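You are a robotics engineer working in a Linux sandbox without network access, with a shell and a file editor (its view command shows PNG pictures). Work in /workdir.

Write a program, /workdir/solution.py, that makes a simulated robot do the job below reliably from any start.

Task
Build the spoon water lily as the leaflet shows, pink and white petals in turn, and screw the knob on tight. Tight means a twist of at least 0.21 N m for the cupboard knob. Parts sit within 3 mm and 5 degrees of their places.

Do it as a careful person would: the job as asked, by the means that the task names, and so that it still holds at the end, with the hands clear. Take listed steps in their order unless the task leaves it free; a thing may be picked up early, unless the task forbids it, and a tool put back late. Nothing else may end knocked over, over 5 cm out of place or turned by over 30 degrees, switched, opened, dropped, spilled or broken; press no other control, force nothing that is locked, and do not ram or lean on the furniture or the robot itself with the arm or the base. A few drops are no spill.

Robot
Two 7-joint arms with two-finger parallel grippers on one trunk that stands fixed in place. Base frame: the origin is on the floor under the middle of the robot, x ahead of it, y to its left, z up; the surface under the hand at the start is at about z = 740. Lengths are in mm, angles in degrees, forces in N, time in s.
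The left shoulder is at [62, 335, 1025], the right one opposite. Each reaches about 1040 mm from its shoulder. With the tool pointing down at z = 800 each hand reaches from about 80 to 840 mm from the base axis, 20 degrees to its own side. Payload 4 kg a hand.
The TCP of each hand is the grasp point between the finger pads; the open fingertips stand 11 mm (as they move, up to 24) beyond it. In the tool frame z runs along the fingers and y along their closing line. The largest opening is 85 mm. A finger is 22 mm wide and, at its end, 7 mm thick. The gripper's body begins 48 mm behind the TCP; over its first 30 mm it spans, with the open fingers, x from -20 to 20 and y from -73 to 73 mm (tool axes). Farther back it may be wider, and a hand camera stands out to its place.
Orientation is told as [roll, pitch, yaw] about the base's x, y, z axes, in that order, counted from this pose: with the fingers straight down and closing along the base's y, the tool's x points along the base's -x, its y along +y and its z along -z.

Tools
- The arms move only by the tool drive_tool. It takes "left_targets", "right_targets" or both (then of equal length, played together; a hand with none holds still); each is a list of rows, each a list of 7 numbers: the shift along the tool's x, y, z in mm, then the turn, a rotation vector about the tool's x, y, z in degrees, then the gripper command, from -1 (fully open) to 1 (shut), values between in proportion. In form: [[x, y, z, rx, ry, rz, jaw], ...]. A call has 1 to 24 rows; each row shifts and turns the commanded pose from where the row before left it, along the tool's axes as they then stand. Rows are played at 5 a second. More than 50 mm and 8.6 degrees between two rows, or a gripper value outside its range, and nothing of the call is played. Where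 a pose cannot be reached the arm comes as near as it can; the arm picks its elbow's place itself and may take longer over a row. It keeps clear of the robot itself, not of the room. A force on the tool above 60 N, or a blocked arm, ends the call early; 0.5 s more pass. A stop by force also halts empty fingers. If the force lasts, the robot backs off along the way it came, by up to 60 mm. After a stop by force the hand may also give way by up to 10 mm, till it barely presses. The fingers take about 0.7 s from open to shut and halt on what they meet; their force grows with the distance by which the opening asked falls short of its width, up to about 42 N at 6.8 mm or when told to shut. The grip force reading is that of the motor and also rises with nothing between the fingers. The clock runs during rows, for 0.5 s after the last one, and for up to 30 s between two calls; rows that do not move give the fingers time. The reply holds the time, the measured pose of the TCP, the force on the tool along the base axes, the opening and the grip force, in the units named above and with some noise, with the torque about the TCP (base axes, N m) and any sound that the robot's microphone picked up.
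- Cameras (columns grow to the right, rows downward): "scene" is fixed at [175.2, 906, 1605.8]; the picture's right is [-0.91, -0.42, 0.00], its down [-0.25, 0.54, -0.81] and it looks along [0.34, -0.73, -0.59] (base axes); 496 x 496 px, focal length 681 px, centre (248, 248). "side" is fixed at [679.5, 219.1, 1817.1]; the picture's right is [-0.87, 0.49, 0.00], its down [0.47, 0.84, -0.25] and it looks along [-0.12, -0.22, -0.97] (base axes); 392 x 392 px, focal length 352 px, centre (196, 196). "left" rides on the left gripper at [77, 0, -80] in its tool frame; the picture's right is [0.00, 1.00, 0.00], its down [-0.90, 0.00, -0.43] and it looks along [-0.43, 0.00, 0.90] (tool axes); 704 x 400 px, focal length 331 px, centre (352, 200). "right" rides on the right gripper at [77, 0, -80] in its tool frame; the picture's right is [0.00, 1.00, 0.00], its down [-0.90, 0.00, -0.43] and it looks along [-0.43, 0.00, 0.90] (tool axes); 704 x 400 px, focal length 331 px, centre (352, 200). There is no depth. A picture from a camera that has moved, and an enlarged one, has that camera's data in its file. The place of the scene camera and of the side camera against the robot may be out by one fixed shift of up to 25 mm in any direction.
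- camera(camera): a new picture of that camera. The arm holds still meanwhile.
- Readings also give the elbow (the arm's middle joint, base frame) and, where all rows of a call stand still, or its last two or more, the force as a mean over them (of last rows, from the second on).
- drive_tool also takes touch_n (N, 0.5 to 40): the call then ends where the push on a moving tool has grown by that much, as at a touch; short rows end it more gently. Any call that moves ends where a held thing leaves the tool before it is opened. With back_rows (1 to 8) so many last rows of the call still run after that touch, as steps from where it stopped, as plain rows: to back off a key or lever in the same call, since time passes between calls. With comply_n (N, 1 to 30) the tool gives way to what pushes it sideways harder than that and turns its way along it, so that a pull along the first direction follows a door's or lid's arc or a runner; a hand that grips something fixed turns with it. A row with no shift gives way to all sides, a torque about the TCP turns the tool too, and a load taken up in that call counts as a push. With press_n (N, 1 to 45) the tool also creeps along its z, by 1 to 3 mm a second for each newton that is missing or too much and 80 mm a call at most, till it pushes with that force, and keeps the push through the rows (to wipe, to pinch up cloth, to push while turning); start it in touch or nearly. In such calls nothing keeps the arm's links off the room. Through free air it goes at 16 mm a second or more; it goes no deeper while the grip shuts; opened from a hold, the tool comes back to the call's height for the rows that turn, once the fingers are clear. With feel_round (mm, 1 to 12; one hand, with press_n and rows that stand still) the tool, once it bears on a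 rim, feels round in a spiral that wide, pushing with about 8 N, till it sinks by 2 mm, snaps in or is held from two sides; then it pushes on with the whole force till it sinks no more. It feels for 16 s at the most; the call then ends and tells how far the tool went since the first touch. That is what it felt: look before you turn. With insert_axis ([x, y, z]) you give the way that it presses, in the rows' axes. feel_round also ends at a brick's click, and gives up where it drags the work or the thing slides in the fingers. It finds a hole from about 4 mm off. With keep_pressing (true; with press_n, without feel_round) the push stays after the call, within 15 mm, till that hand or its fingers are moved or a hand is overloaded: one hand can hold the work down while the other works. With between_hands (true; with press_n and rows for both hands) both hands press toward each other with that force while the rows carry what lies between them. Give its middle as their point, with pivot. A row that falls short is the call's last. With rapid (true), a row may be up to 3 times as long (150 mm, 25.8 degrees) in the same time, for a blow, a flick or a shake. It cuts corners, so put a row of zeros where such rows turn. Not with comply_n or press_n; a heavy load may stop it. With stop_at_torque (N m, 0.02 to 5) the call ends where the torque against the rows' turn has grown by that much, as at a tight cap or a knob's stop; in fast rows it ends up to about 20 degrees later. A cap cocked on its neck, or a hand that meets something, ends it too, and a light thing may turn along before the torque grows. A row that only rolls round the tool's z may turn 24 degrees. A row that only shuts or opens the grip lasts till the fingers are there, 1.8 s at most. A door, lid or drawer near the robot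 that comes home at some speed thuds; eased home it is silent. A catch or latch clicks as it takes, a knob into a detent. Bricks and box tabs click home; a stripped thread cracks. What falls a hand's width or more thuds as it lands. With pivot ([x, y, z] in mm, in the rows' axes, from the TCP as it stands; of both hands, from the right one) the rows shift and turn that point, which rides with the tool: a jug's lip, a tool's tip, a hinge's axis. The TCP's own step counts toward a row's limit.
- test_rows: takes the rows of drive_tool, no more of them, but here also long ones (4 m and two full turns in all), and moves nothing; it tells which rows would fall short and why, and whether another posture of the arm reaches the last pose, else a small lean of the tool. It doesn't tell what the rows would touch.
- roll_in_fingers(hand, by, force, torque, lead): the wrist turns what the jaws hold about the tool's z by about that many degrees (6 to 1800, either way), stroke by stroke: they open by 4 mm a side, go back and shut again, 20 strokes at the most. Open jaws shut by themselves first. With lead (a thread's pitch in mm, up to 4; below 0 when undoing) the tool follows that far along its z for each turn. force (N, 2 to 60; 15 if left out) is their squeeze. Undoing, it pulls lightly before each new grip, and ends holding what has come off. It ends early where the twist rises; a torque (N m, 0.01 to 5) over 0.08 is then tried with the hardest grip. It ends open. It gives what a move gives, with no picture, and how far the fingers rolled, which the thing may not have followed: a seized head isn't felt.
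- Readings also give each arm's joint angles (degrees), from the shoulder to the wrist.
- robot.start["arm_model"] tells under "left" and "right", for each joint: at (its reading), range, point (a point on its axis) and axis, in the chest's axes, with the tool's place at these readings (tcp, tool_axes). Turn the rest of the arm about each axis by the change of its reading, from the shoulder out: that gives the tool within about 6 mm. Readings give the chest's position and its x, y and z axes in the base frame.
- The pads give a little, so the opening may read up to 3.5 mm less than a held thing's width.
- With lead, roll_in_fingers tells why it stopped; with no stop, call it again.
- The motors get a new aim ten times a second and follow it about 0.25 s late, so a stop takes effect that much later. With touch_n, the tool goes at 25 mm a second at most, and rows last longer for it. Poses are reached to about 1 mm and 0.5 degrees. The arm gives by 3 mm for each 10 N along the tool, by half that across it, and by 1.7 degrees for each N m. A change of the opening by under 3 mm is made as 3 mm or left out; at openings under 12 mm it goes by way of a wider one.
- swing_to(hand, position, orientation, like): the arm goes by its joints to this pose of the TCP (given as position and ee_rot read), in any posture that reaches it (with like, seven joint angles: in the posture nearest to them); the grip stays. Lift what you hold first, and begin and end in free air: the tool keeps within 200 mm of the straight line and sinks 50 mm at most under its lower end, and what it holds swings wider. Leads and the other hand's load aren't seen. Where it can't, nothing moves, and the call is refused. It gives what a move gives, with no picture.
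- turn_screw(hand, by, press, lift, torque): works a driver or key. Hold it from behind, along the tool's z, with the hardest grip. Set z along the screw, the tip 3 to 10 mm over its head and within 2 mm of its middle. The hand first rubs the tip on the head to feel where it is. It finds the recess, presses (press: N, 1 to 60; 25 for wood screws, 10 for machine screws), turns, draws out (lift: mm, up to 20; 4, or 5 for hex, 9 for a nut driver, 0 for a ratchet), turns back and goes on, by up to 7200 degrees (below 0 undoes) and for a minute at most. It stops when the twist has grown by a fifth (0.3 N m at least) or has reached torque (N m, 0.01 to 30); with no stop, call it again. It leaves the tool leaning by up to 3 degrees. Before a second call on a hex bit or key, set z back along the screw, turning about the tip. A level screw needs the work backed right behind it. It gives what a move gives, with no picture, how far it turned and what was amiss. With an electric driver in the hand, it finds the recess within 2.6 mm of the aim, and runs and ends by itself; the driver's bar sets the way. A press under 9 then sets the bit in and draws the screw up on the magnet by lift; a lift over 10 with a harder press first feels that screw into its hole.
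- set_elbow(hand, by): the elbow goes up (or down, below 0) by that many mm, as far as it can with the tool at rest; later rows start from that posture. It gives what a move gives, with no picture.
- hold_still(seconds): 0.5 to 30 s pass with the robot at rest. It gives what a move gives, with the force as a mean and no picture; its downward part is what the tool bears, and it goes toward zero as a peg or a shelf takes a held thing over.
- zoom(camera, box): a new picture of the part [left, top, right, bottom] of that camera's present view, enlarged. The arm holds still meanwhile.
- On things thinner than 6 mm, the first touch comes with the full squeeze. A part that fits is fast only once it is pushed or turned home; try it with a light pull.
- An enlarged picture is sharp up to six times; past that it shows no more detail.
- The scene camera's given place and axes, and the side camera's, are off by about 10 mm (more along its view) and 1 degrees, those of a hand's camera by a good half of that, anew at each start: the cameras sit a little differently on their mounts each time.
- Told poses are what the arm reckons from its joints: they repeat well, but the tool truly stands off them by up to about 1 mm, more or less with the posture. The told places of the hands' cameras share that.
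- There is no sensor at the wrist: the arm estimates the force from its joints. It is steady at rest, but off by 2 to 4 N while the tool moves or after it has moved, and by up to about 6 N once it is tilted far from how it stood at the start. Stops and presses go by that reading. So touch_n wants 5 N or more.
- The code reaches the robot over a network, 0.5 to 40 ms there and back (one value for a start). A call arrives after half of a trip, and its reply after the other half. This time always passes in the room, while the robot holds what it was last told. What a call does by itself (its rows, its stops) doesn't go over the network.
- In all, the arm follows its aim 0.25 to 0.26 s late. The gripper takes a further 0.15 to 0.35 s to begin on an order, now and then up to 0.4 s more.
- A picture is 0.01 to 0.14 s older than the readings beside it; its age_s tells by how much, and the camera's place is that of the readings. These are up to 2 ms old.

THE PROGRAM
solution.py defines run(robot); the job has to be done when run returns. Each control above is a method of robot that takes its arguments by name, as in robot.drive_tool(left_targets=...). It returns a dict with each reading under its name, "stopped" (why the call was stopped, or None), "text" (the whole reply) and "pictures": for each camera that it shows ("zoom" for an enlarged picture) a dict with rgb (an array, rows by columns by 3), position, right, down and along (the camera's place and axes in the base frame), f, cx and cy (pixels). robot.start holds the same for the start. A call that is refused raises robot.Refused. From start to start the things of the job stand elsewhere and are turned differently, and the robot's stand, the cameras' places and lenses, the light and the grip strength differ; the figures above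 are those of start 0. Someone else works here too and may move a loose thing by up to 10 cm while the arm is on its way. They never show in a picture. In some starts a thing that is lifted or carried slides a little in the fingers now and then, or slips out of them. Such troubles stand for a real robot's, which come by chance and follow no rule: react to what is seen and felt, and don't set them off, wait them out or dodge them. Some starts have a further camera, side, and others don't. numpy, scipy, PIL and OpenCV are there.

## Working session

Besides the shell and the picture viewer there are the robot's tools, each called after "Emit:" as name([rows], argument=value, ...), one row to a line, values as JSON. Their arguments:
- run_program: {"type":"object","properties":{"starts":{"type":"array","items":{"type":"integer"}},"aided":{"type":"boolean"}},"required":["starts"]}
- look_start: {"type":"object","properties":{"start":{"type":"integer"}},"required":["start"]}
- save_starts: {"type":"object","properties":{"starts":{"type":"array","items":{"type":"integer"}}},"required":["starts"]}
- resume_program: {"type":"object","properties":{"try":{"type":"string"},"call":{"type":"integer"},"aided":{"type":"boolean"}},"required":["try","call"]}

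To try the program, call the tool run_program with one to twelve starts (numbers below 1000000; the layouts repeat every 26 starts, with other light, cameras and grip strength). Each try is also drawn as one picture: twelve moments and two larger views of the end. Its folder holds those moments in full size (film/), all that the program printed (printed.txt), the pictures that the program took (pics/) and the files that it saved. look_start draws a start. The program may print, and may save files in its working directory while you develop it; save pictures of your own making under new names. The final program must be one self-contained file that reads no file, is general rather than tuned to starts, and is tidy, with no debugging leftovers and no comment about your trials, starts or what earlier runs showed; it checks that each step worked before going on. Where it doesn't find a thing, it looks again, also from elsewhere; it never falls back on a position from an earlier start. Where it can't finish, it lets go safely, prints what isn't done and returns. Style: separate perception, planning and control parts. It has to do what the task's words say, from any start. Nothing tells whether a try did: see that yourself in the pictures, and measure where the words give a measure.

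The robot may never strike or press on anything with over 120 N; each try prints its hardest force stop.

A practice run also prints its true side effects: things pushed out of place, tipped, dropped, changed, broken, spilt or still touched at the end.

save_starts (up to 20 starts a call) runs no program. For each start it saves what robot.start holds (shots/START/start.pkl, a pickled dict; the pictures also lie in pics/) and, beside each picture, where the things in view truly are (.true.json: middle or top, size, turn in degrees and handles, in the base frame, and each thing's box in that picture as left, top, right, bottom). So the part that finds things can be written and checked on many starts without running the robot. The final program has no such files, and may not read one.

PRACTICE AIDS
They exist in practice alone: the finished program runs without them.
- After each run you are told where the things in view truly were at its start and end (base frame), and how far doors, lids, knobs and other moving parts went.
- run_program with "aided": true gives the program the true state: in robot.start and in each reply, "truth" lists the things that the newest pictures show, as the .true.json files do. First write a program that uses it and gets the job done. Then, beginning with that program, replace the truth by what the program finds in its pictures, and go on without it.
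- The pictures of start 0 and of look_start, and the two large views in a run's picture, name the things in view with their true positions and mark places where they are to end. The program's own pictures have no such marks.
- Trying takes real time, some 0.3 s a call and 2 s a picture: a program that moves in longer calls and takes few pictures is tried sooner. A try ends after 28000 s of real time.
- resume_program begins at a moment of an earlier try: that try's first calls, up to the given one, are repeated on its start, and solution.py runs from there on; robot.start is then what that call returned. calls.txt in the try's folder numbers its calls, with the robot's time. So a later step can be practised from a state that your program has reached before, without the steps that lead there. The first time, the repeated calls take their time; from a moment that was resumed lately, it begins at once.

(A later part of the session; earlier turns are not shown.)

Emit:
run_program(starts=[0])

```text
start 0: the program ran to its end; ended at 90 s after 56 calls; force stops 0; side effects: none; picture: runs/009_start0/film.png
truly, at the start (base frame, mm): lily stand middle [654.0, -133.0, 795.0], turned -77.0 degrees; tart tin middle [396.0, -260.0, 748.0], turned -119.0 degrees; large hub middle [503.0, -536.0, 756.0], turned 174.0 degrees; soup spoon middle [414.0, 233.0, 743.0], turned -74.0 degrees; soup spoon middle [589.0, 327.0, 743.0], turned -172.0 degrees; soup spoon middle [501.0, -61.0, 743.0], turned -147.0 degrees; soup spoon middle [524.0, 128.0, 743.0], turned -85.0 degrees; soup spoon middle [662.0, 211.0, 763.0], turned -110.0 degrees; soup spoon middle [759.0, 260.0, 743.0], turned 110.0 degrees; soup spoon middle [822.0, 147.0, 743.0], turned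 163.0 degrees; soup spoon middle [736.0, 2.0, 743.0], turned 116.0 degrees; small hub middle [479.0, -406.0, 761.0], turned -51.0 degrees; teaspoon middle [729.0, -423.0, 760.0], turned -156.0 degrees; teaspoon middle [721.0, -294.0, 760.0], turned -86.0 degrees; teaspoon middle [868.0, -415.0, 742.0], turned 50.0 degrees; teaspoon middle [768.0, -370.0, 742.0], turned 12.0 degrees
truly, at the end (base frame, mm): lily stand middle [654.0, -133.0, 795.0], turned -77.0 degrees; tart tin middle [654.0, -134.0, 770.0], turned -118.0 degrees; large hub middle [653.0, -133.0, 780.0], turned 60.0 degrees; soup spoon middle [414.0, 233.0, 743.0], turned -74.0 degrees; soup spoon middle [589.0, 327.0, 743.0], turned -172.0 degrees; soup spoon middle [501.0, -61.0, 743.0], turned -147.0 degrees; soup spoon middle [524.0, 128.0, 743.0], turned -85.0 degrees; soup spoon middle [662.0, 211.0, 763.0], turned -110.0 degrees; soup spoon middle [759.0, 260.0, 743.0], turned 110.0 degrees; soup spoon middle [822.0, 147.0, 743.0], turned 163.0 degrees; soup spoon middle [736.0, 2.0, 743.0], turned 116.0 degrees; small hub middle [479.0, -406.0, 761.0], turned -51.0 degrees; teaspoon middle [729.0, -423.0, 760.0], turned -156.0 degrees; teaspoon middle [721.0, -294.0, 760.0], turned -86.0 degrees; teaspoon middle [868.0, -415.0, 742.0], turned 50.0 degrees; teaspoon middle [768.0, -370.0, 742.0], turned 12.0 degrees
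 1.68 -3.65  0.  ] at [ 653.02 -131.22  867.89] tilt 4.0 score 0.57 177
see tin over moved [-0.24  0.24  0.11] [-0.23 -0.04  0.  ] at [ 654.3  -133.22  855.01] tilt 0.6 score 0.57 176
over       t=40.6 p=[611.2 -90.3 886.7] F=[-2.6  2.9 -0.6] w=4.0 g=38.2  {}
in         t=41.7 p=[611.3 -90.2 872.7] F=[-1.5  2.1  1.4] w=4.0 g=37.8  {}
in         t=46.1 p=[611.8 -89.6 790.3] F=[-0.9  1.   1.1] w=4.0 g=38.0 stopped in row 4 (right hand): the force on the tool changed by as much as was asked; the commanded pose now lies on the row's line, as far along as the tool got {}
tin z [ 0.61  0.74 18.35]
time_s: 46.1
left_position: [350.9, 479.7, 1000.2]
left_ee_rot: [0.1, -0.3, 90.0]
left_force: [-0.7, -0.2, 2.3]
left_ft_
open       t=47.7 p=[611.6 -91.  789.3] F=[-1.3  1.   1.7] w=14.0 g=0.1  {}
see tin placed moved [ 1.11 -0.42 -0.96] [-0.1  -1.49 -0.  ] at [ 655.89 -134.06  759.74] tilt 1.5 score 0.53 206
strain [0.   0.   0.   0.   0.   0.38 0.12 0.   0.   0.   0.   0.  ]
see large hub pre moved [-0.11 -0.07  0.25] [-0.04  0.25 -0.01] at [ 504.12 -536.44  739.65] tilt 0.3 score 0.83 512
down       t=67.2 p=[ 504.  -535.6  786. ] F=[-1.7  1.4  0.5] w=42.0 g=0.0  {}
grip       t=69.0 p=[ 504.  -535.6  786.2] F=[-2.5  1.3  0.2] w=30.0 g=42.0  {}
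lifted     t=70.3 p=[ 503.8 -535.9  825.8] F=[-2.9 -0.6 -0.8] w=30.0 g=42.0  {}
see large hub held moved [0.15 0.2  0.22] [0.29 0.13 0.23] at [ 503.97 -535.95  779.29] tilt 0.5 score 0.83 328
strain [0.17 0.54 0.   0.   0.   0.   0.   0.   0.   0.   0.   0.  ]
see stand stand moved [-0.14  0.43  0.37] [ 0. -0. -0.] at [ 654.33 -133.61  741.07] tilt 0.2 score 0.78 105
see large hub held moved [-0.14 -0.21  0.15] [-0.3   0.05 -0.07] at [ 654.61 -133.4   865.84] tilt 0.6 score 0.82 329
over       t=82.0 p=[ 654.1 -133.2  901.6] F=[-2.6  0.7 -0.4] w=30.0 g=41.4  {}
in         t=83.1 p=[ 654.8 -133.4  887.3] F=[-1.5  0.9 -0.6] w=30.0 g=41.3  {}
in         t=87.2 p=[ 653.9 -133.1  810.5] F=[-3.3  0.3  0.8] w=30.0 g=41.9 stopped in row 3 (right hand): the force on the tool changed by as much as was asked; the commanded pose now lies on the row's line, as far along as the tool got {}
hub z [-0.79  0.49 23.44]
open       t=88.3 p=[ 653.9 -133.1  810.5] F=[-2.9  0.6  0.5] w=42.0 g=0.0  {}
see large hub placed moved [-0.1   0.46  2.74] [-0.26  0.1  -0.12] at [ 653.89 -133.38  765.31] tilt 0.4 score 0.77 513
[[0.5018, -0.865, -0.0028, 653.8929], [0.865, 0.5017, 0.0073, -133.3764], [-0.0049, -0.0061, 1.0, 765.3102], [0.0, 0.0, 0.0, 1.0]]
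```

```bash
cd /workdir && ls && wc -l src/*.py *.py
```

```text
cal1.py
cal2.py
cal3.py
col1.py
dev.py
ex1.py
ex2.py
ex3.py
ex4.py
exb.py
exlib.py
grip1.py
mont.py
pics
runs
shape1.py
shape2.py
shape3.py
shape4.py
shots
showlog.py
solution.py
src
start0
truth.py
v
  185 src/a_geometry.py
  115 src/b_models.py
  160 src/c_fit.py
   80 src/e_arm.py
   92 src/g_hand.py
   32 cal1.py
   11 cal2.py
   21 cal3.py
   22 col1.py
   10 dev.py
   10 ex1.py
   23 ex2.py
   20 ex3.py
   39 ex4.py
   29 exb.py
   99 exlib.py
   17 grip1.py
   14 mont.py
   40 shape1.py
   55 shape2.py
   19 shape3.py
   25 shape4.py
    8 showlog.py
  700 solution.py
   11 truth.py
 1837 total
```

```bash
cd /workdir && cat src/a_geometry.py src/b_models.py
```

```text
import functools
import itertools
from dataclasses import dataclass, field

import cv2
import numpy as np
from scipy.optimize import least_squares
from scipy.spatial import ConvexHull
from scipy.spatial.transform import Rotation

# ======================================================================================
# Geometry: poses are 4 x 4 matrices, lengths are in mm, angles in degrees
# ======================================================================================

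X, Y, Z = np.eye(3)
TOOL_DOWN = np.diag([-1.0, 1.0, -1.0, 1.0])


def unit(v):
    return v / np.maximum(np.linalg.norm(v, axis=-1, keepdims=True), 1e-9)


def frame(rotation=np.eye(3), origin=(0, 0, 0)):
    pose = np.eye(4)
    pose[:3, :3], pose[:3, 3] = rotation, origin
    return pose


def shift(*xyz):
    return frame(origin=np.ravel(xyz))


def turn(axis, angle=1.0):
    """Turn about an axis by an angle, or by a rotation vector alone."""
    return frame(Rotation.from_rotvec(np.asarray(axis, float) * angle, degrees=True).as_matrix())


def inverse(pose):
    return frame(pose[:3, :3].T, -pose[:3, :3].T @ pose[:3, 3])


def place(pose, points):
    return np.asarray(points, float) @ pose[:3, :3].T + pose[:3, 3]


def rotation_vector(pose):
    return Rotation.from_matrix(pose[:3, :3]).as_rotvec(degrees=True)


def angle_between(a, b):
    return float(np.degrees(np.arccos(np.clip(unit(a) @ unit(b), -1, 1))))


def heading(v):
    return float(np.degrees(np.arctan2(v[1], v[0])))


def wrap(angle, period=360.0):
    return (angle + period / 2) % period - period / 2


def tilt_of(pose):
    return angle_between(pose[:3, 2], Z)


def blend(a, b, share):
    """The pose that share of the way from a to b."""
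    pose = a @ turn(rotation_vector(inverse(a) @ b), share)
    pose[:3, 3] = a[:3, 3] + share * (b[:3, 3] - a[:3, 3])
    return pose


def pose_from_reading(position, angles):
    return frame(Rotation.from_euler("xyz", angles, degrees=True).as_matrix(), position) @ TOOL_DOWN


def reading_from_pose(pose):
    angles = Rotation.from_matrix((pose @ TOOL_DOWN)[:3, :3]).as_euler("xyz", degrees=True)
    return pose[:3, 3].tolist(), angles.tolist()


def ring(radius, z, count=32):
    angles = np.linspace(0, 2 * np.pi, count, endpoint=False)
    return np.c_[radius * np.cos(angles), radius * np.sin(angles), np.full(count, float(z))]


def corners(xs, ys, zs):
    return np.array(list(itertools.product(xs, ys, zs)), float)


def along_segments(starts, ends, spacing):
    """Evenly spread points on segments, and for each the number of its segment."""
    lengths = np.linalg.norm(ends - starts, axis=1)
    reach = np.r_[0, np.cumsum(lengths)]
    at = np.arange(spacing / 2, reach[-1], spacing)
    index = np.searchsorted(reach, at) - 1
    share = (at - reach[index]) / lengths[index]
    return starts[index] + share[:, None] * (ends - starts)[index], index


class Convex:
    """A convex piece of a solid. Its tag tells what its edges look like; None hides them."""

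    def __init__(self, points, tag=None, crease=50.0):
        hull = ConvexHull(points)
        self.tag = tag
        self.points = hull.points[hull.vertices]
        self.planes = np.unique(hull.equations.round(5), axis=0)
        self.middle = (self.points.min(0) + self.points.max(0)) / 2
        self.radius = np.linalg.norm(self.points - self.middle, axis=1).max()
        face, corner = np.nonzero(hull.neighbors > np.arange(len(hull.neighbors))[:, None])
        sides = np.stack([hull.equations[face], hull.equations[hull.neighbors[face, corner]]], 1)
        bend = np.einsum("ij,ij->i", sides[:, 0, :3], sides[:, 1, :3])
        real = bend < 0.99999
        self.starts = hull.points[hull.simplices[face, (corner + 1) % 3]][real]
        self.ends = hull.points[hull.simplices[face, (corner + 2) % 3]][real]
        self.sides, self.sharp = sides[real], bend[real] < np.cos(np.radians(crease))

    def edges_seen_from(self, eye):
        """Masks of the outline's edges and of the sharp edges that face the eye."""
        facing = self.sides[..., :3] @ eye + self.sides[..., 3] > 0
        return facing[:, 0] != facing[:, 1], facing.all(1) & self.sharp

    def hides(self, points, eye, grow=0.0):
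        """Whether the line of sight from each point to the eye passes through this piece."""
        at_point = points @ self.planes[:, :3].T + self.planes[:, 3] - grow
        at_eye = self.planes[:, :3] @ eye + self.planes[:, 3] - grow
        with np.errstate(divide="ignore", invalid="ignore"):
            share = at_point / (at_point - at_eye)
        enters = np.where(at_point > 0, np.where(at_eye > 0, 2.0, share), 0.0).max(1)
        leaves = np.where((at_point <= 0) & (at_eye > 0), share, 1.0).min(1)
        return enters < leaves

    def distance(self, points):
        """A lower bound of each point's distance from the piece; below 0 inside it."""
        return (points @ self.planes[:, :3].T + self.planes[:, 3]).max(-1)


@dataclass
class Mark:
    """A closed line on a flat face, running anticlockwise about the face's normal."""
    line: np.ndarray
    tag: str = "hole"
    normal: np.ndarray = field(default_factory=lambda: Z)


class Solid:
    """A rigid thing: convex pieces and the marks on them."""

    def __init__(self, pieces, marks=()):
        self.pieces, self.marks = list(pieces), list(marks)
        self.points = np.vstack([piece.points for piece in self.pieces])
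        self.middle = (self.points.min(0) + self.points.max(0)) / 2
        self.radius = np.linalg.norm(self.points - self.middle, axis=1).max()

    def hides(self, points, eye, grow=0.0):
        return np.any([piece.hides(points, eye, grow) for piece in self.pieces], axis=0)

    def distance(self, points):
        return np.min([piece.distance(points) for piece in self.pieces], axis=0)

    def visible_edges(self, eye, spacing):
        """Points on the edges that the eye sees: place, direction, outward side and tag."""
        groups = []
        for piece in self.pieces:
            if piece.tag:
                for chosen, tag in zip(piece.edges_seen_from(eye), (piece.tag, "crease")):
                    if chosen.any():
                        outward = piece.sides[chosen, :, :3].sum(1)
                        groups.append((piece.starts[chosen], piece.ends[chosen], outward, tag, piece))
        for mark in self.marks:
            if unit(eye - mark.line[0]) @ mark.normal > 0.15:
                ends = np.roll(mark.line, -1, axis=0)
                groups.append((mark.line, ends, np.cross(ends - mark.line, mark.normal), mark.tag, None))
        found = [(np.zeros((0, 3)),) * 3 + (np.zeros(0, str),)]
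        for starts, ends, outward, tag, owner in groups:
            points, index = along_segments(starts, ends, spacing * (0.6 if owner is None else 1.0))
            seen = np.ones(len(points), bool)
            for piece in self.pieces:
                if piece is not owner:
                    seen &= ~piece.hides(points, eye, -0.05 if owner is None else 0.05)
            index = index[seen]
            found.append((points[seen], unit(ends - starts)[index], unit(outward)[index],
                          np.full(len(index), tag)))
        return tuple(np.concatenate(column) for column in zip(*found))


# ======================================================================================
# Shapes of the parts and of the hand
# ======================================================================================

def lathe(profile, tag=None, count=32, crease=170.0):
    return Convex(np.vstack([ring(radius, z, count) for radius, z in profile]), tag, crease)


def slot_mark(pose, width):
    """The mouth of a slot whose long side runs along the y axis of the pose."""
    return Mark(place(pose, np.array([[-1, -1, 0], [1, -1, 0], [1, 1, 0], [-1, 1, 0]]) * [1.8, width / 2, 0]))


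class Hub(Solid):
    """A wooden disc with a ring of slots and a boss. The origin is in its bottom face."""

    FACE = 20.0

    def __init__(self, radius, boss, height, slots, slot_radius, slot_width):
        self.height, self.boss = height, boss
        self.slots = [turn(Z, 360 / slots * k) @ shift(slot_radius, 0, self.FACE) for k in range(slots)]
        super().__init__(
            [lathe([(radius - 1, 0), (radius, 1), (radius, self.FACE - 1), (radius - 1, self.FACE)], "wood"),
             lathe([(boss, 1), (boss, height - 1), (boss - 1, height)], "wood")],
            [slot_mark(slot, slot_width) for slot in self.slots] + [Mark(ring(3.5, height, 24))])


class Spoon(Solid):
    """A spoon as it stands in a slot: the origin is the tang's tip, z runs up the tang and
    the bowl lies toward +x."""

    RISE, THICK = 13.5, 2.8

    def __init__(self, colour, width, bend, stem, waist, bowl):
        (waist_at, waist_width), (bowl_at, length, breadth, depth, proud) = waist, bowl
        self.colour, self.width, self.bend, self.bowl_size = colour, width, bend, (length, breadth)
        self.stem = shift(0, 0, bend) @ turn(Y, -self.RISE)
        self.bowl = self.stem @ shift(bowl_at + length / 2, 0, proud)
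        wide, thick = [-width / 2, width / 2], [-self.THICK / 2, self.THICK / 2]
        narrow = [-waist_width / 2, waist_width / 2]
        tang = np.vstack([corners([-0.5, 0.5], [1.6 - width / 2, width / 2 - 1.6], [0]),
                          corners(thick, wide, [2.7, bend - 1.0]),
                          place(self.stem, corners([0.8, 1.4], wide, thick[1:]))])
        root = np.vstack([corners([1.1], wide, thick), corners([waist_at + 0.2], narrow, thick)])
        neck = np.vstack([corners([stem], wide, thick), corners([waist_at - 0.2], narrow, thick)])
        egg = ring(1, 0, 28)
        egg[:, 1] *= 1 - 0.15 * egg[:, 0]
        egg *= [length / 2, breadth / 2, 0]
        shell = [egg] + [egg * share - [0, 0, 1.5 + depth * (1 - share ** 2)] for share in (1, 0.75, 0.4)]
        super().__init__([Convex(tang, "steel"), Convex(place(self.stem, root), "steel"),
                          Convex(place(self.stem, neck), "steel"),
                          Convex(place(self.bowl, np.vstack(shell)), colour)])


def rack_solid(length, breadth, columns, pitch, rows, slot_width):
    places = [shift(x, (k - (columns - 1) / 2) * pitch, RACK_HEIGHT)
              for k in range(columns) for x in (-rows / 2, rows / 2)]
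    block = corners([-breadth / 2, breadth / 2], [-length / 2, length / 2], [0, RACK_HEIGHT])
    return Solid([Convex(block, "grey")], [slot_mark(pose, slot_width) for pose in places])


ROD_TOP, STAND_SEAT, RACK_HEIGHT = 111.0, 20.0, 20.0
TIN_FLOOR, TIN_HEIGHT, TIN_RADII = 1.5, 16.0, (44.0, 55.8)
DISC_HEIGHT, KNOB_HEIGHT = 12.0, 26.0

SOUP_SPOON = dict(width=10.0, bend=20.0, stem=28.6, waist=(15.5, 7.1), bowl=(25.5, 55.8, 37.6, 7.5, 1.0))
SHAPES = {
    "stand": Solid([lathe([(60, 0), (60, 9.5), (57, 12)], "black", 48), lathe([(25, 2), (25, STAND_SEAT)]),
                    lathe([(3, 5), (3, ROD_TOP - 1.2), (1.8, ROD_TOP)], "steel", 12)]),
    "tin": Solid([lathe([(TIN_RADII[0], 0), (TIN_RADII[1], TIN_HEIGHT)], "green", 48)]),
    "large hub": Hub(38.0, 15.0, 32.0, 8, 30.0, 11.0),
    "small hub": Hub(28.0, 12.0, 43.0, 6, 20.0, 9.0),
    "disc": Solid([lathe([(25, 0), (25, DISC_HEIGHT - 1), (24, DISC_HEIGHT)], "yellow")],
                  [Mark(ring(3.5, DISC_HEIGHT, 24))]),
    "knob": Solid([lathe([(8.8, 0), (8.8, 2), (6.6, 6.3)], "orange"),
                   lathe([(6.6, 5.8), (15.4, 12), (15.4, 21), (11.3, KNOB_HEIGHT)], "orange")]),
    "pink spoon": Spoon("pink", **SOUP_SPOON),
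    "white spoon": Spoon("white", **SOUP_SPOON),
    "teaspoon": Spoon("purple", 8.0, 19.3, 20.9, (11.8, 5.6), (18.0, 41.5, 27.9, 5.3, 0.7)),
}

CAMERA_MOUNT = shift(77, 0, -80) @ turn(Y, -25.4) @ turn(Z, 90)
WIDEST = 85.0


def fingertip(opening):
    """How far the fingertips stand beyond the TCP; they swing forward as they close."""
    return float(np.sqrt(57.5 ** 2 - (opening / 2 - 5.6) ** 2) - 33.0)


def prism(half_depth, outline):
    return np.array([(x, y, z) for x in (-half_depth, half_depth) for y, z in outline], float)


@functools.cache
def fingers_solid(opening):
    inner, tip = opening / 2, fingertip(opening)
    swing = opening / WIDEST
    one_side = [corners([-11, 11], [inner, inner + 7], [tip - 38, tip]),
                corners([-9, 9], [inner + 6, inner + 13], [tip - 40, tip - 5]),
                prism(15, [(inner + 1, tip - 38), (inner + 14, tip - 36), (inner + 33, tip - 41),
                           (65 + 5 * swing, -58 - 25 * swing), (58 + 5 * swing, -72 - 21 * swing), (30, -88)]),
                prism(20, [(inner + 2, tip - 50), (inner + 13, tip - 44), (20, -84), (7, -78)])]
    return Solid([Convex(points * [1, side, 1]) for points in one_side for side in (-1, 1)])


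HAND_BODY = Solid([
    Convex(prism(15, [(-17, -48), (17, -48), (-42, -80), (42, -80), (-36, -97), (36, -97)])),
    lathe([(40, -96), (40, -260)], count=12), lathe([(45, -250), (62, -290), (62, -330), (45, -360)], count=12),
    Convex(corners([-56, -30], [-17, 17], [-119, -78])),
    Convex(place(CAMERA_MOUNT, corners([-20, 20], [-15, 15], [-29, -3]))),
    Convex(np.vstack([corners([35], [-8, 8], [-125, -113]), corners([72], [-8, 8], [-109, -97])])),
    Convex(corners([30, 81], [-46, 46], [-161, -135]))])
```

```bash
cd /workdir && cat src/c_fit.py src/e_arm.py src/g_hand.py
```

```text
# ======================================================================================
# Perception: pictures, and solids fitted to their edges
# ======================================================================================

TONES = np.array([[1 / 3, 1, 0.5], [1 / 3, -1, 0.5], [1 / 3, 0, -1]], np.float32)  # light, red, yellow


class View:
    """A picture of a hand camera, with the tool's pose and the things in front of the lens."""

    def __init__(self, picture, tool, mount, blockers=()):
        self.rgb = picture["rgb"]
        self.focal = float(picture["f"])
        self.centre = np.array([picture["cx"], picture["cy"]]) - 0.5
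        self.size = np.array(self.rgb.shape[1::-1])
        self.tool, self.mount, self.blockers = tool, mount, list(blockers)
        self.smooth = cv2.GaussianBlur(self.rgb.astype(np.float32), (0, 0), 0.9) + 12.0

    @property
    def camera(self):
        return self.tool @ self.mount

    @property
    def eye(self):
        return self.camera[:3, 3]

    def project(self, points):
        local = place(inverse(self.camera), points)
        return local[..., :2] / np.maximum(local[..., 2:], 1.0) * self.focal + self.centre

    def rays(self, pixels):
        flat = (np.asarray(pixels, float) - self.centre) / self.focal
        return np.concatenate([flat, np.ones_like(flat[..., :1])], -1) @ self.camera[:3, :3].T

    def at_height(self, pixels, z):
        rays = self.rays(pixels)
        return self.eye + rays * (z - self.eye[2]) / np.minimum(rays[..., 2:], -1e-3)

    def scale_at(self, point):
        """Pixels per mm."""
        return self.focal / max((point - self.eye) @ self.camera[:3, 2], 1.0)

    def shows(self, points, others=(), border=3, grow=1.0):
        """Whether each point is in the picture, with neither the fingers nor others before it."""
        pixels = self.project(points)
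        seen = ((pixels > border) & (pixels < self.size - 1 - border)).all(-1)
        for solid, pose in [*self.blockers, *others]:
            back = inverse(pose)
            if seen.any():
                seen[seen] = ~solid.hides(place(back, points[seen]), place(back, self.eye), grow)
        return seen

    def sample(self, pixels):
        pixels = pixels.astype(np.float32)
        return cv2.remap(self.smooth, pixels[..., 0], pixels[..., 1], cv2.INTER_LINEAR,
                         borderMode=cv2.BORDER_REPLICATE)


def edge_strength(tags, slopes):
    """How much a change of (brightness, redness, yellowness), going outward, suits each tag."""
    light, red, yellow = slopes.transpose(2, 0, 1)
    plain = np.sqrt(light ** 2 + 2 * red ** 2 + 2 * yellow ** 2)
    suited = {
        "hole": 0.6 * light,
        "pink": 0.7 * yellow - 1.3 * red,
        "purple": 0.8 * yellow - 0.4 * red,
        "white": np.maximum(1.6 * yellow - 0.5 * light, -light),
        "green": red,
        "orange": -0.8 * red - 0.6 * yellow,
        "yellow": -yellow,
        "wood": np.maximum(-2.5 * red - 1.5 * yellow, 0.5 * plain),
        "black": 0.5 * light + yellow,
    }
    strength = plain
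    for tag in set(tags) & set(suited):
        strength = np.where((tags == tag)[:, None], np.maximum(suited[tag], 0), strength)
    return strength


class Edges:
    """A solid's visible edge points in one view, and the picture's edges found across each."""

    CHOICES = 4

    def __init__(self, view, solid, pose, reach, others=(), spacing=1.5):
        local, direction, outward, tags = solid.visible_edges(place(inverse(pose), view.eye), spacing)
        seen = view.shows(place(pose, local), others)
        self.view, self.local, self.tags = view, local[seen], tags[seen]
        self.scale = view.scale_at(place(pose, solid.middle))
        self.pixels = view.project(place(pose, self.local))
        run = view.project(place(pose, self.local + 0.1 * direction[seen])) - self.pixels
        self.normals = unit(run[:, ::-1] * [1, -1])
        out = view.project(place(pose, self.local + 0.1 * outward[seen])) - self.pixels
        self.normals *= np.where((out * self.normals).sum(1) < 0, -1, 1)[:, None]
        self.offsets = self.weights = np.zeros((0, self.CHOICES))
        if len(self.local):
            self.search(int(np.clip(reach * self.scale, 4, 70)))

    def search(self, reach):
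        steps = np.arange(-reach - 2, reach + 3)
        lines = self.pixels[:, None] + steps[None, :, None] * self.normals[:, None]
        beside = self.normals[:, None, ::-1] * [1, -1]
        profile = sum(self.view.sample(lines + k * beside) for k in (-1.5, 0, 1.5)) / 3
        level = cv2.blur(profile, (13, 1), borderType=cv2.BORDER_REPLICATE)[:, 1:-1]
        strength = edge_strength(self.tags, (profile[:, 2:] - profile[:, :-2]) / (2 * level) @ TONES)
        before, here, after = strength[:, :-2], strength[:, 1:-1], strength[:, 2:]
        peaks = np.where((here > before) & (here >= after), here, 0)
        exact = steps[2:-2] + 0.5 * (before - after) / np.minimum(before - 2 * here + after, -1e-9)
        best = np.argsort(-peaks, axis=1)[:, :self.CHOICES]
        power = np.take_along_axis(peaks, best, 1) ** 2
        self.offsets = np.where(power > 0, np.take_along_axis(exact, best, 1), 0) / self.scale
        self.weights = power / (power + 0.03 ** 2) * np.sqrt(power / (power.max(1, keepdims=True) + 1e-9))

    def travel(self, pose):
        """How far each point has moved across its edge, in mm, if the solid has this pose."""
        return ((self.view.project(place(pose, self.local)) - self.pixels) * self.normals).sum(1) / self.scale

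    def pull(self, travel, blur):
        """For each point the gap to the edge that it most likely belongs to, and the trust in it."""
        gaps = self.offsets - travel[:, None]
        odds = self.weights * np.exp(-0.5 * (gaps / max(blur, 0.7 / self.scale)) ** 2)
        total = odds.sum(1)
        return (odds * gaps).sum(1) / (total + 1e-9), total / (total + 0.15)


@dataclass
class Fit:
    pose: np.ndarray
    score: float                # share of the visible edge points that lie on an edge
    count: int
    shares: dict                # that share for each tag


def nudged(pose, pivot, step):
    """The pose shifted by step[:3] and turned by step[3:] about a point of it, in its own axes."""
    return pose @ shift(pivot + step[:3]) @ turn(step[3:]) @ shift(-pivot)


def fit_solid(solid, pose, views, slack, blurs=(3.0, 1.5, 0.7, 0.3), others=(), spacing=1.5):
    """Moves a solid onto the edges in the views. Slack is the doubt about the first pose:
    three shifts and three turns in the solid's own axes."""
    step, probes = np.zeros(6), np.eye(6) * 0.01
    stiffness = np.diag(1 / np.square(slack))
    for blur in blurs:
        now = nudged(pose, solid.middle, step)
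        edges = [Edges(view, solid, now, 3 * blur + 0.5, others, spacing) for view in views]
        slopes = np.vstack([np.stack([e.travel(nudged(pose, solid.middle, step + probe)) / 0.01
                                      for probe in probes], 1) for e in edges])
        for _ in range(5):
            now = nudged(pose, solid.middle, step)
            gaps, trust = np.hstack([e.pull(e.travel(now), blur) for e in edges])
            weighted = slopes.T * trust / (2 * blur) ** 2
            step = step + np.linalg.solve(weighted @ slopes + stiffness, weighted @ gaps - stiffness @ step)
    pose = nudged(pose, solid.middle, step)
    trust = np.hstack([e.pull(e.travel(pose), blurs[-1])[1] for e in edges])
    tags = np.hstack([e.tags for e in edges])
    shares = {tag: float(trust[tags == tag].mean()) for tag in set(tags)}
    return Fit(pose, float(trust.sum() / (len(trust) + 5)), len(trust), shares)


# ======================================================================================
# Planning: the arms' postures
# ======================================================================================

class Arm:
    """The kinematics of one arm, for many postures at once."""

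    ELBOW_TWISTS = (0.0, -15.0, 15.0, -30.0, 30.0, -50.0, 50.0)
    MARGINS = np.array([8.0, 8.0, 8.0, 5.0, 8.0, 4.0, 5.0])
    LEAST_ELBOW_BEND, LEAST_WRIST_BEND = 20.0, 12.0

    def __init__(self, start, hand):
        model = start["arm_model"][hand]
        chest = frame(np.array(start["chest axes"]).T, start["chest position"])
        self.points, self.axes = place(chest, model["point"]), unit(np.array(model["axis"]) @ chest[:3, :3].T)
        self.tool = chest @ frame(np.array(model["tool_axes"]).T, model["tcp"])
        tool, points, axes, _ = self.forward(-np.array([model["at"]]))
        self.tool, self.points, self.axes = tool[0], points[0], axes[0]
        self.low, self.high = np.array(model["range"]).T + [self.MARGINS, -self.MARGINS]
        self.low[3], self.low[5] = self.LEAST_ELBOW_BEND, self.LEAST_WRIST_BEND
        self.shoulder = self.points[1]
        self.wrist = place(inverse(self.tool), self.points[5])
        self.links = np.linalg.norm(self.points[[3, 5]] - self.points[[1, 3]], axis=1)

    def forward(self, postures, joints=7):
        """Tool poses, the joints' points and axes, and the turn that the first joints make."""
        moved = np.tile(np.eye(4), (len(postures), 1, 1))
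        points, axes = [], []
        for point, axis, angles in list(zip(self.points, self.axes, np.radians(postures).T))[:joints]:
            points.append(moved[:, :3, :3] @ point + moved[:, :3, 3])
            axes.append(moved[:, :3, :3] @ axis)
            cross = np.cross(np.eye(3), axis)
            angles = angles[:, None, None]
            moved[:, :3, :3] = moved[:, :3, :3] @ (np.eye(3) + np.sin(angles) * cross
                                                   + (1 - np.cos(angles)) * cross @ cross)
            moved[:, :3, 3] = points[-1] - moved[:, :3, :3] @ point
        return moved @ self.tool, np.stack(points, 1), np.stack(axes, 1), moved

    def solve(self, poses, twists):
        """Elbow-up postures for the poses with the third joint given; NaN where there is none."""
        wrists = poses[:, :3, :3] @ self.wrist + poses[:, :3, 3]
        reach = wrists - self.shoulder
        upper, fore = self.links
        bend = np.arccos(np.clip(((reach ** 2).sum(1) - upper ** 2 - fore ** 2) / (2 * upper * fore), -1, 0.98))
        lean = (np.arctan2(np.hypot(reach[:, 0], reach[:, 1]), reach[:, 2])
                - np.arctan2(fore * np.sin(bend), upper + fore * np.cos(bend)))
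        signs = np.sign(self.axes[:, 2])
        postures = np.zeros((len(poses), 7))
        postures[:, [0, 1, 3]] = np.degrees([signs[0] * np.arctan2(reach[:, 1], reach[:, 0]), lean, bend]).T
        postures[:, 2] = twists
        for _ in range(7):
            _, points, axes, moved = self.forward(postures, 4)
            wrist = moved[:, :3, :3] @ self.points[5] + moved[:, :3, 3]
            slopes = np.cross(axes, wrist[:, None] - points)[:, [0, 1, 3]]
            steps = np.linalg.solve(slopes @ slopes.transpose(0, 2, 1) + 25 * np.eye(3),
                                    slopes @ (wrists - wrist)[..., None])[..., 0]
            postures[:, [0, 1, 3]] += np.degrees(np.clip(steps, -0.4, 0.4))
        rest = moved[:, :3, :3].transpose(0, 2, 1) @ poses[:, :3, :3] @ self.tool[:3, :3].T
        postures[:, 4] = signs[4] * np.degrees(np.arctan2(rest[:, 1, 2], rest[:, 0, 2]))
        postures[:, 5] = np.degrees(np.arccos(np.clip(rest[:, 2, 2], -1, 1)))
        postures[:, 6] = signs[6] * np.degrees(np.arctan2(rest[:, 2, 1], -rest[:, 2, 0]))
        good = (np.linalg.norm(wrists - wrist, axis=1) < 1) & (self.room(postures) > 0).all(1)
        return np.where(good[:, None], postures, np.nan)

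    def room(self, postures):
        return np.minimum(postures - self.low, self.high - postures)

    def postures_along(self, paths):
        """For each short path of tool poses, the easiest postures that follow it, and their strain."""
        paths = np.array(paths)
        count, length, twists = len(paths), paths.shape[1], len(self.ELBOW_TWISTS)
        found = self.solve(np.repeat(paths, twists, axis=0).reshape(-1, 4, 4),
                           np.tile(np.repeat(self.ELBOW_TWISTS, length), count)).reshape(count, twists, length, 7)
        strain = (np.maximum(1 - self.room(found) / 15, 0) ** 2).sum(3).max(2) + np.abs(found[:, :, 0, 2]) / 50
        jumps = np.abs(np.diff(found, axis=2)).max((2, 3), initial=0)
        strain = np.where(jumps < 60, np.nan_to_num(strain, nan=np.inf), np.inf)
        best = strain.argmin(1)
        return found[np.arange(count), best], strain[np.arange(count), best]


# ======================================================================================
# Control: one hand's moves, grip and camera
# ======================================================================================

class Hand:
    """One arm of the robot, as it last reported itself."""

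    def __init__(self, robot, name, readings):
        self.robot, self.name, self.readings = robot, name, readings
        self.arm = Arm(robot.start, name)
        self.mount, self.calibrated = CAMERA_MOUNT, False
        self.jaw = 1 - 2 * min(self.opening / WIDEST, 1)
        self.lens = robot.start["pictures"][name]

    def reading(self, what):
        return self.readings[f"{self.name}_{what}"]

    @property
    def pose(self):
        return pose_from_reading(self.reading("position"), self.reading("ee_rot"))

    @property
    def posture(self):
        return np.array(self.reading("joint angles"))

    @property
    def opening(self):
        return float(self.reading("width"))

    @property
    def force(self):
        return np.array(self.reading("force"))

    def call(self, control, **arguments):
        reply = getattr(self.robot, control)(**arguments)
        self.readings.update(reply)
        return reply

    def play(self, rows, **options):
        """Plays rows of six numbers with the present grip; returns why they were stopped, if so."""
        rows = [[*map(float, row), self.jaw] for row in rows]
        for first in range(0, len(rows), 24):
            reply = self.call("drive_tool", **{f"{self.name}_targets": rows[first:first + 24]}, **options)
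            if reply["stopped"]:
                return reply["stopped"]
        return None

    def line(self, target, pace=30.0, still=0, **options):
        """Moves the tool straight to a pose, by at most pace mm a row, then rests some rows."""
        way = inverse(self.pose) @ target
        count = int(max(np.linalg.norm(way[:3, 3]) / pace, np.linalg.norm(rotation_vector(way)) / 7)) + 1
        stations = [blend(np.eye(4), way, k / count) for k in range(count + 1)]
        steps = [inverse(a) @ b for a, b in zip(stations, stations[1:])]
        return self.play([[*step[:3, 3], *rotation_vector(step)] for step in steps] + [[0] * 6] * still, **options)

    def settle(self, target, point=(0, 0, 0), tolerance=0.4):
        """Corrects the tool's pose till a point that rides on it is where the target puts it."""
        for _ in range(5):
            miss = np.linalg.norm(place(self.pose, point) - place(target, point))
            if miss < tolerance and np.linalg.norm(rotation_vector(inverse(self.pose) @ target)) < 0.6:
                break
            self.line(blend(self.pose, target, 1.0 if miss > 2 else 0.75), pace=10, still=2)

    def swing(self, target, posture):
        position, orientation = reading_from_pose(target)
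        return self.call("swing_to", hand=self.name, position=position, orientation=orientation,
                         like=posture.tolist())["stopped"]

    def rest(self, seconds=0.5):
        self.call("hold_still", seconds=seconds)

    def grip(self, opening):
        self.jaw = float(np.clip(1 - 2 * opening / WIDEST, -1, 1))
        self.play([[0] * 6])

    def view_from(self, picture):
        return View(picture, self.pose, self.mount, [(fingers_solid(round(self.opening)), self.pose)])

    def look(self, points=None, margin=6.0):
        """A picture of the hand's camera, enlarged on the given points with a margin in mm."""
        whole = self.view_from(self.lens)
        if points is not None:
            pixels = np.clip(whole.project(points), 0, whole.size)
            span = np.ptp(pixels, axis=0) + 2 * margin * whole.scale_at(np.mean(points, axis=0))
            size = whole.size * max((span / whole.size).max(), 1 / 6)
            if size[0] < 0.9 * whole.size[0]:
                first = np.clip((pixels.min(0) + pixels.max(0) - size) / 2, 0, whole.size - size)
                box = [*first.tolist(), *(first + size).tolist()]
                return self.view_from(self.robot.zoom(camera=self.name, box=box)["pictures"]["zoom"])
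        return self.view_from(self.robot.camera(camera=self.name)["pictures"][self.name])
```

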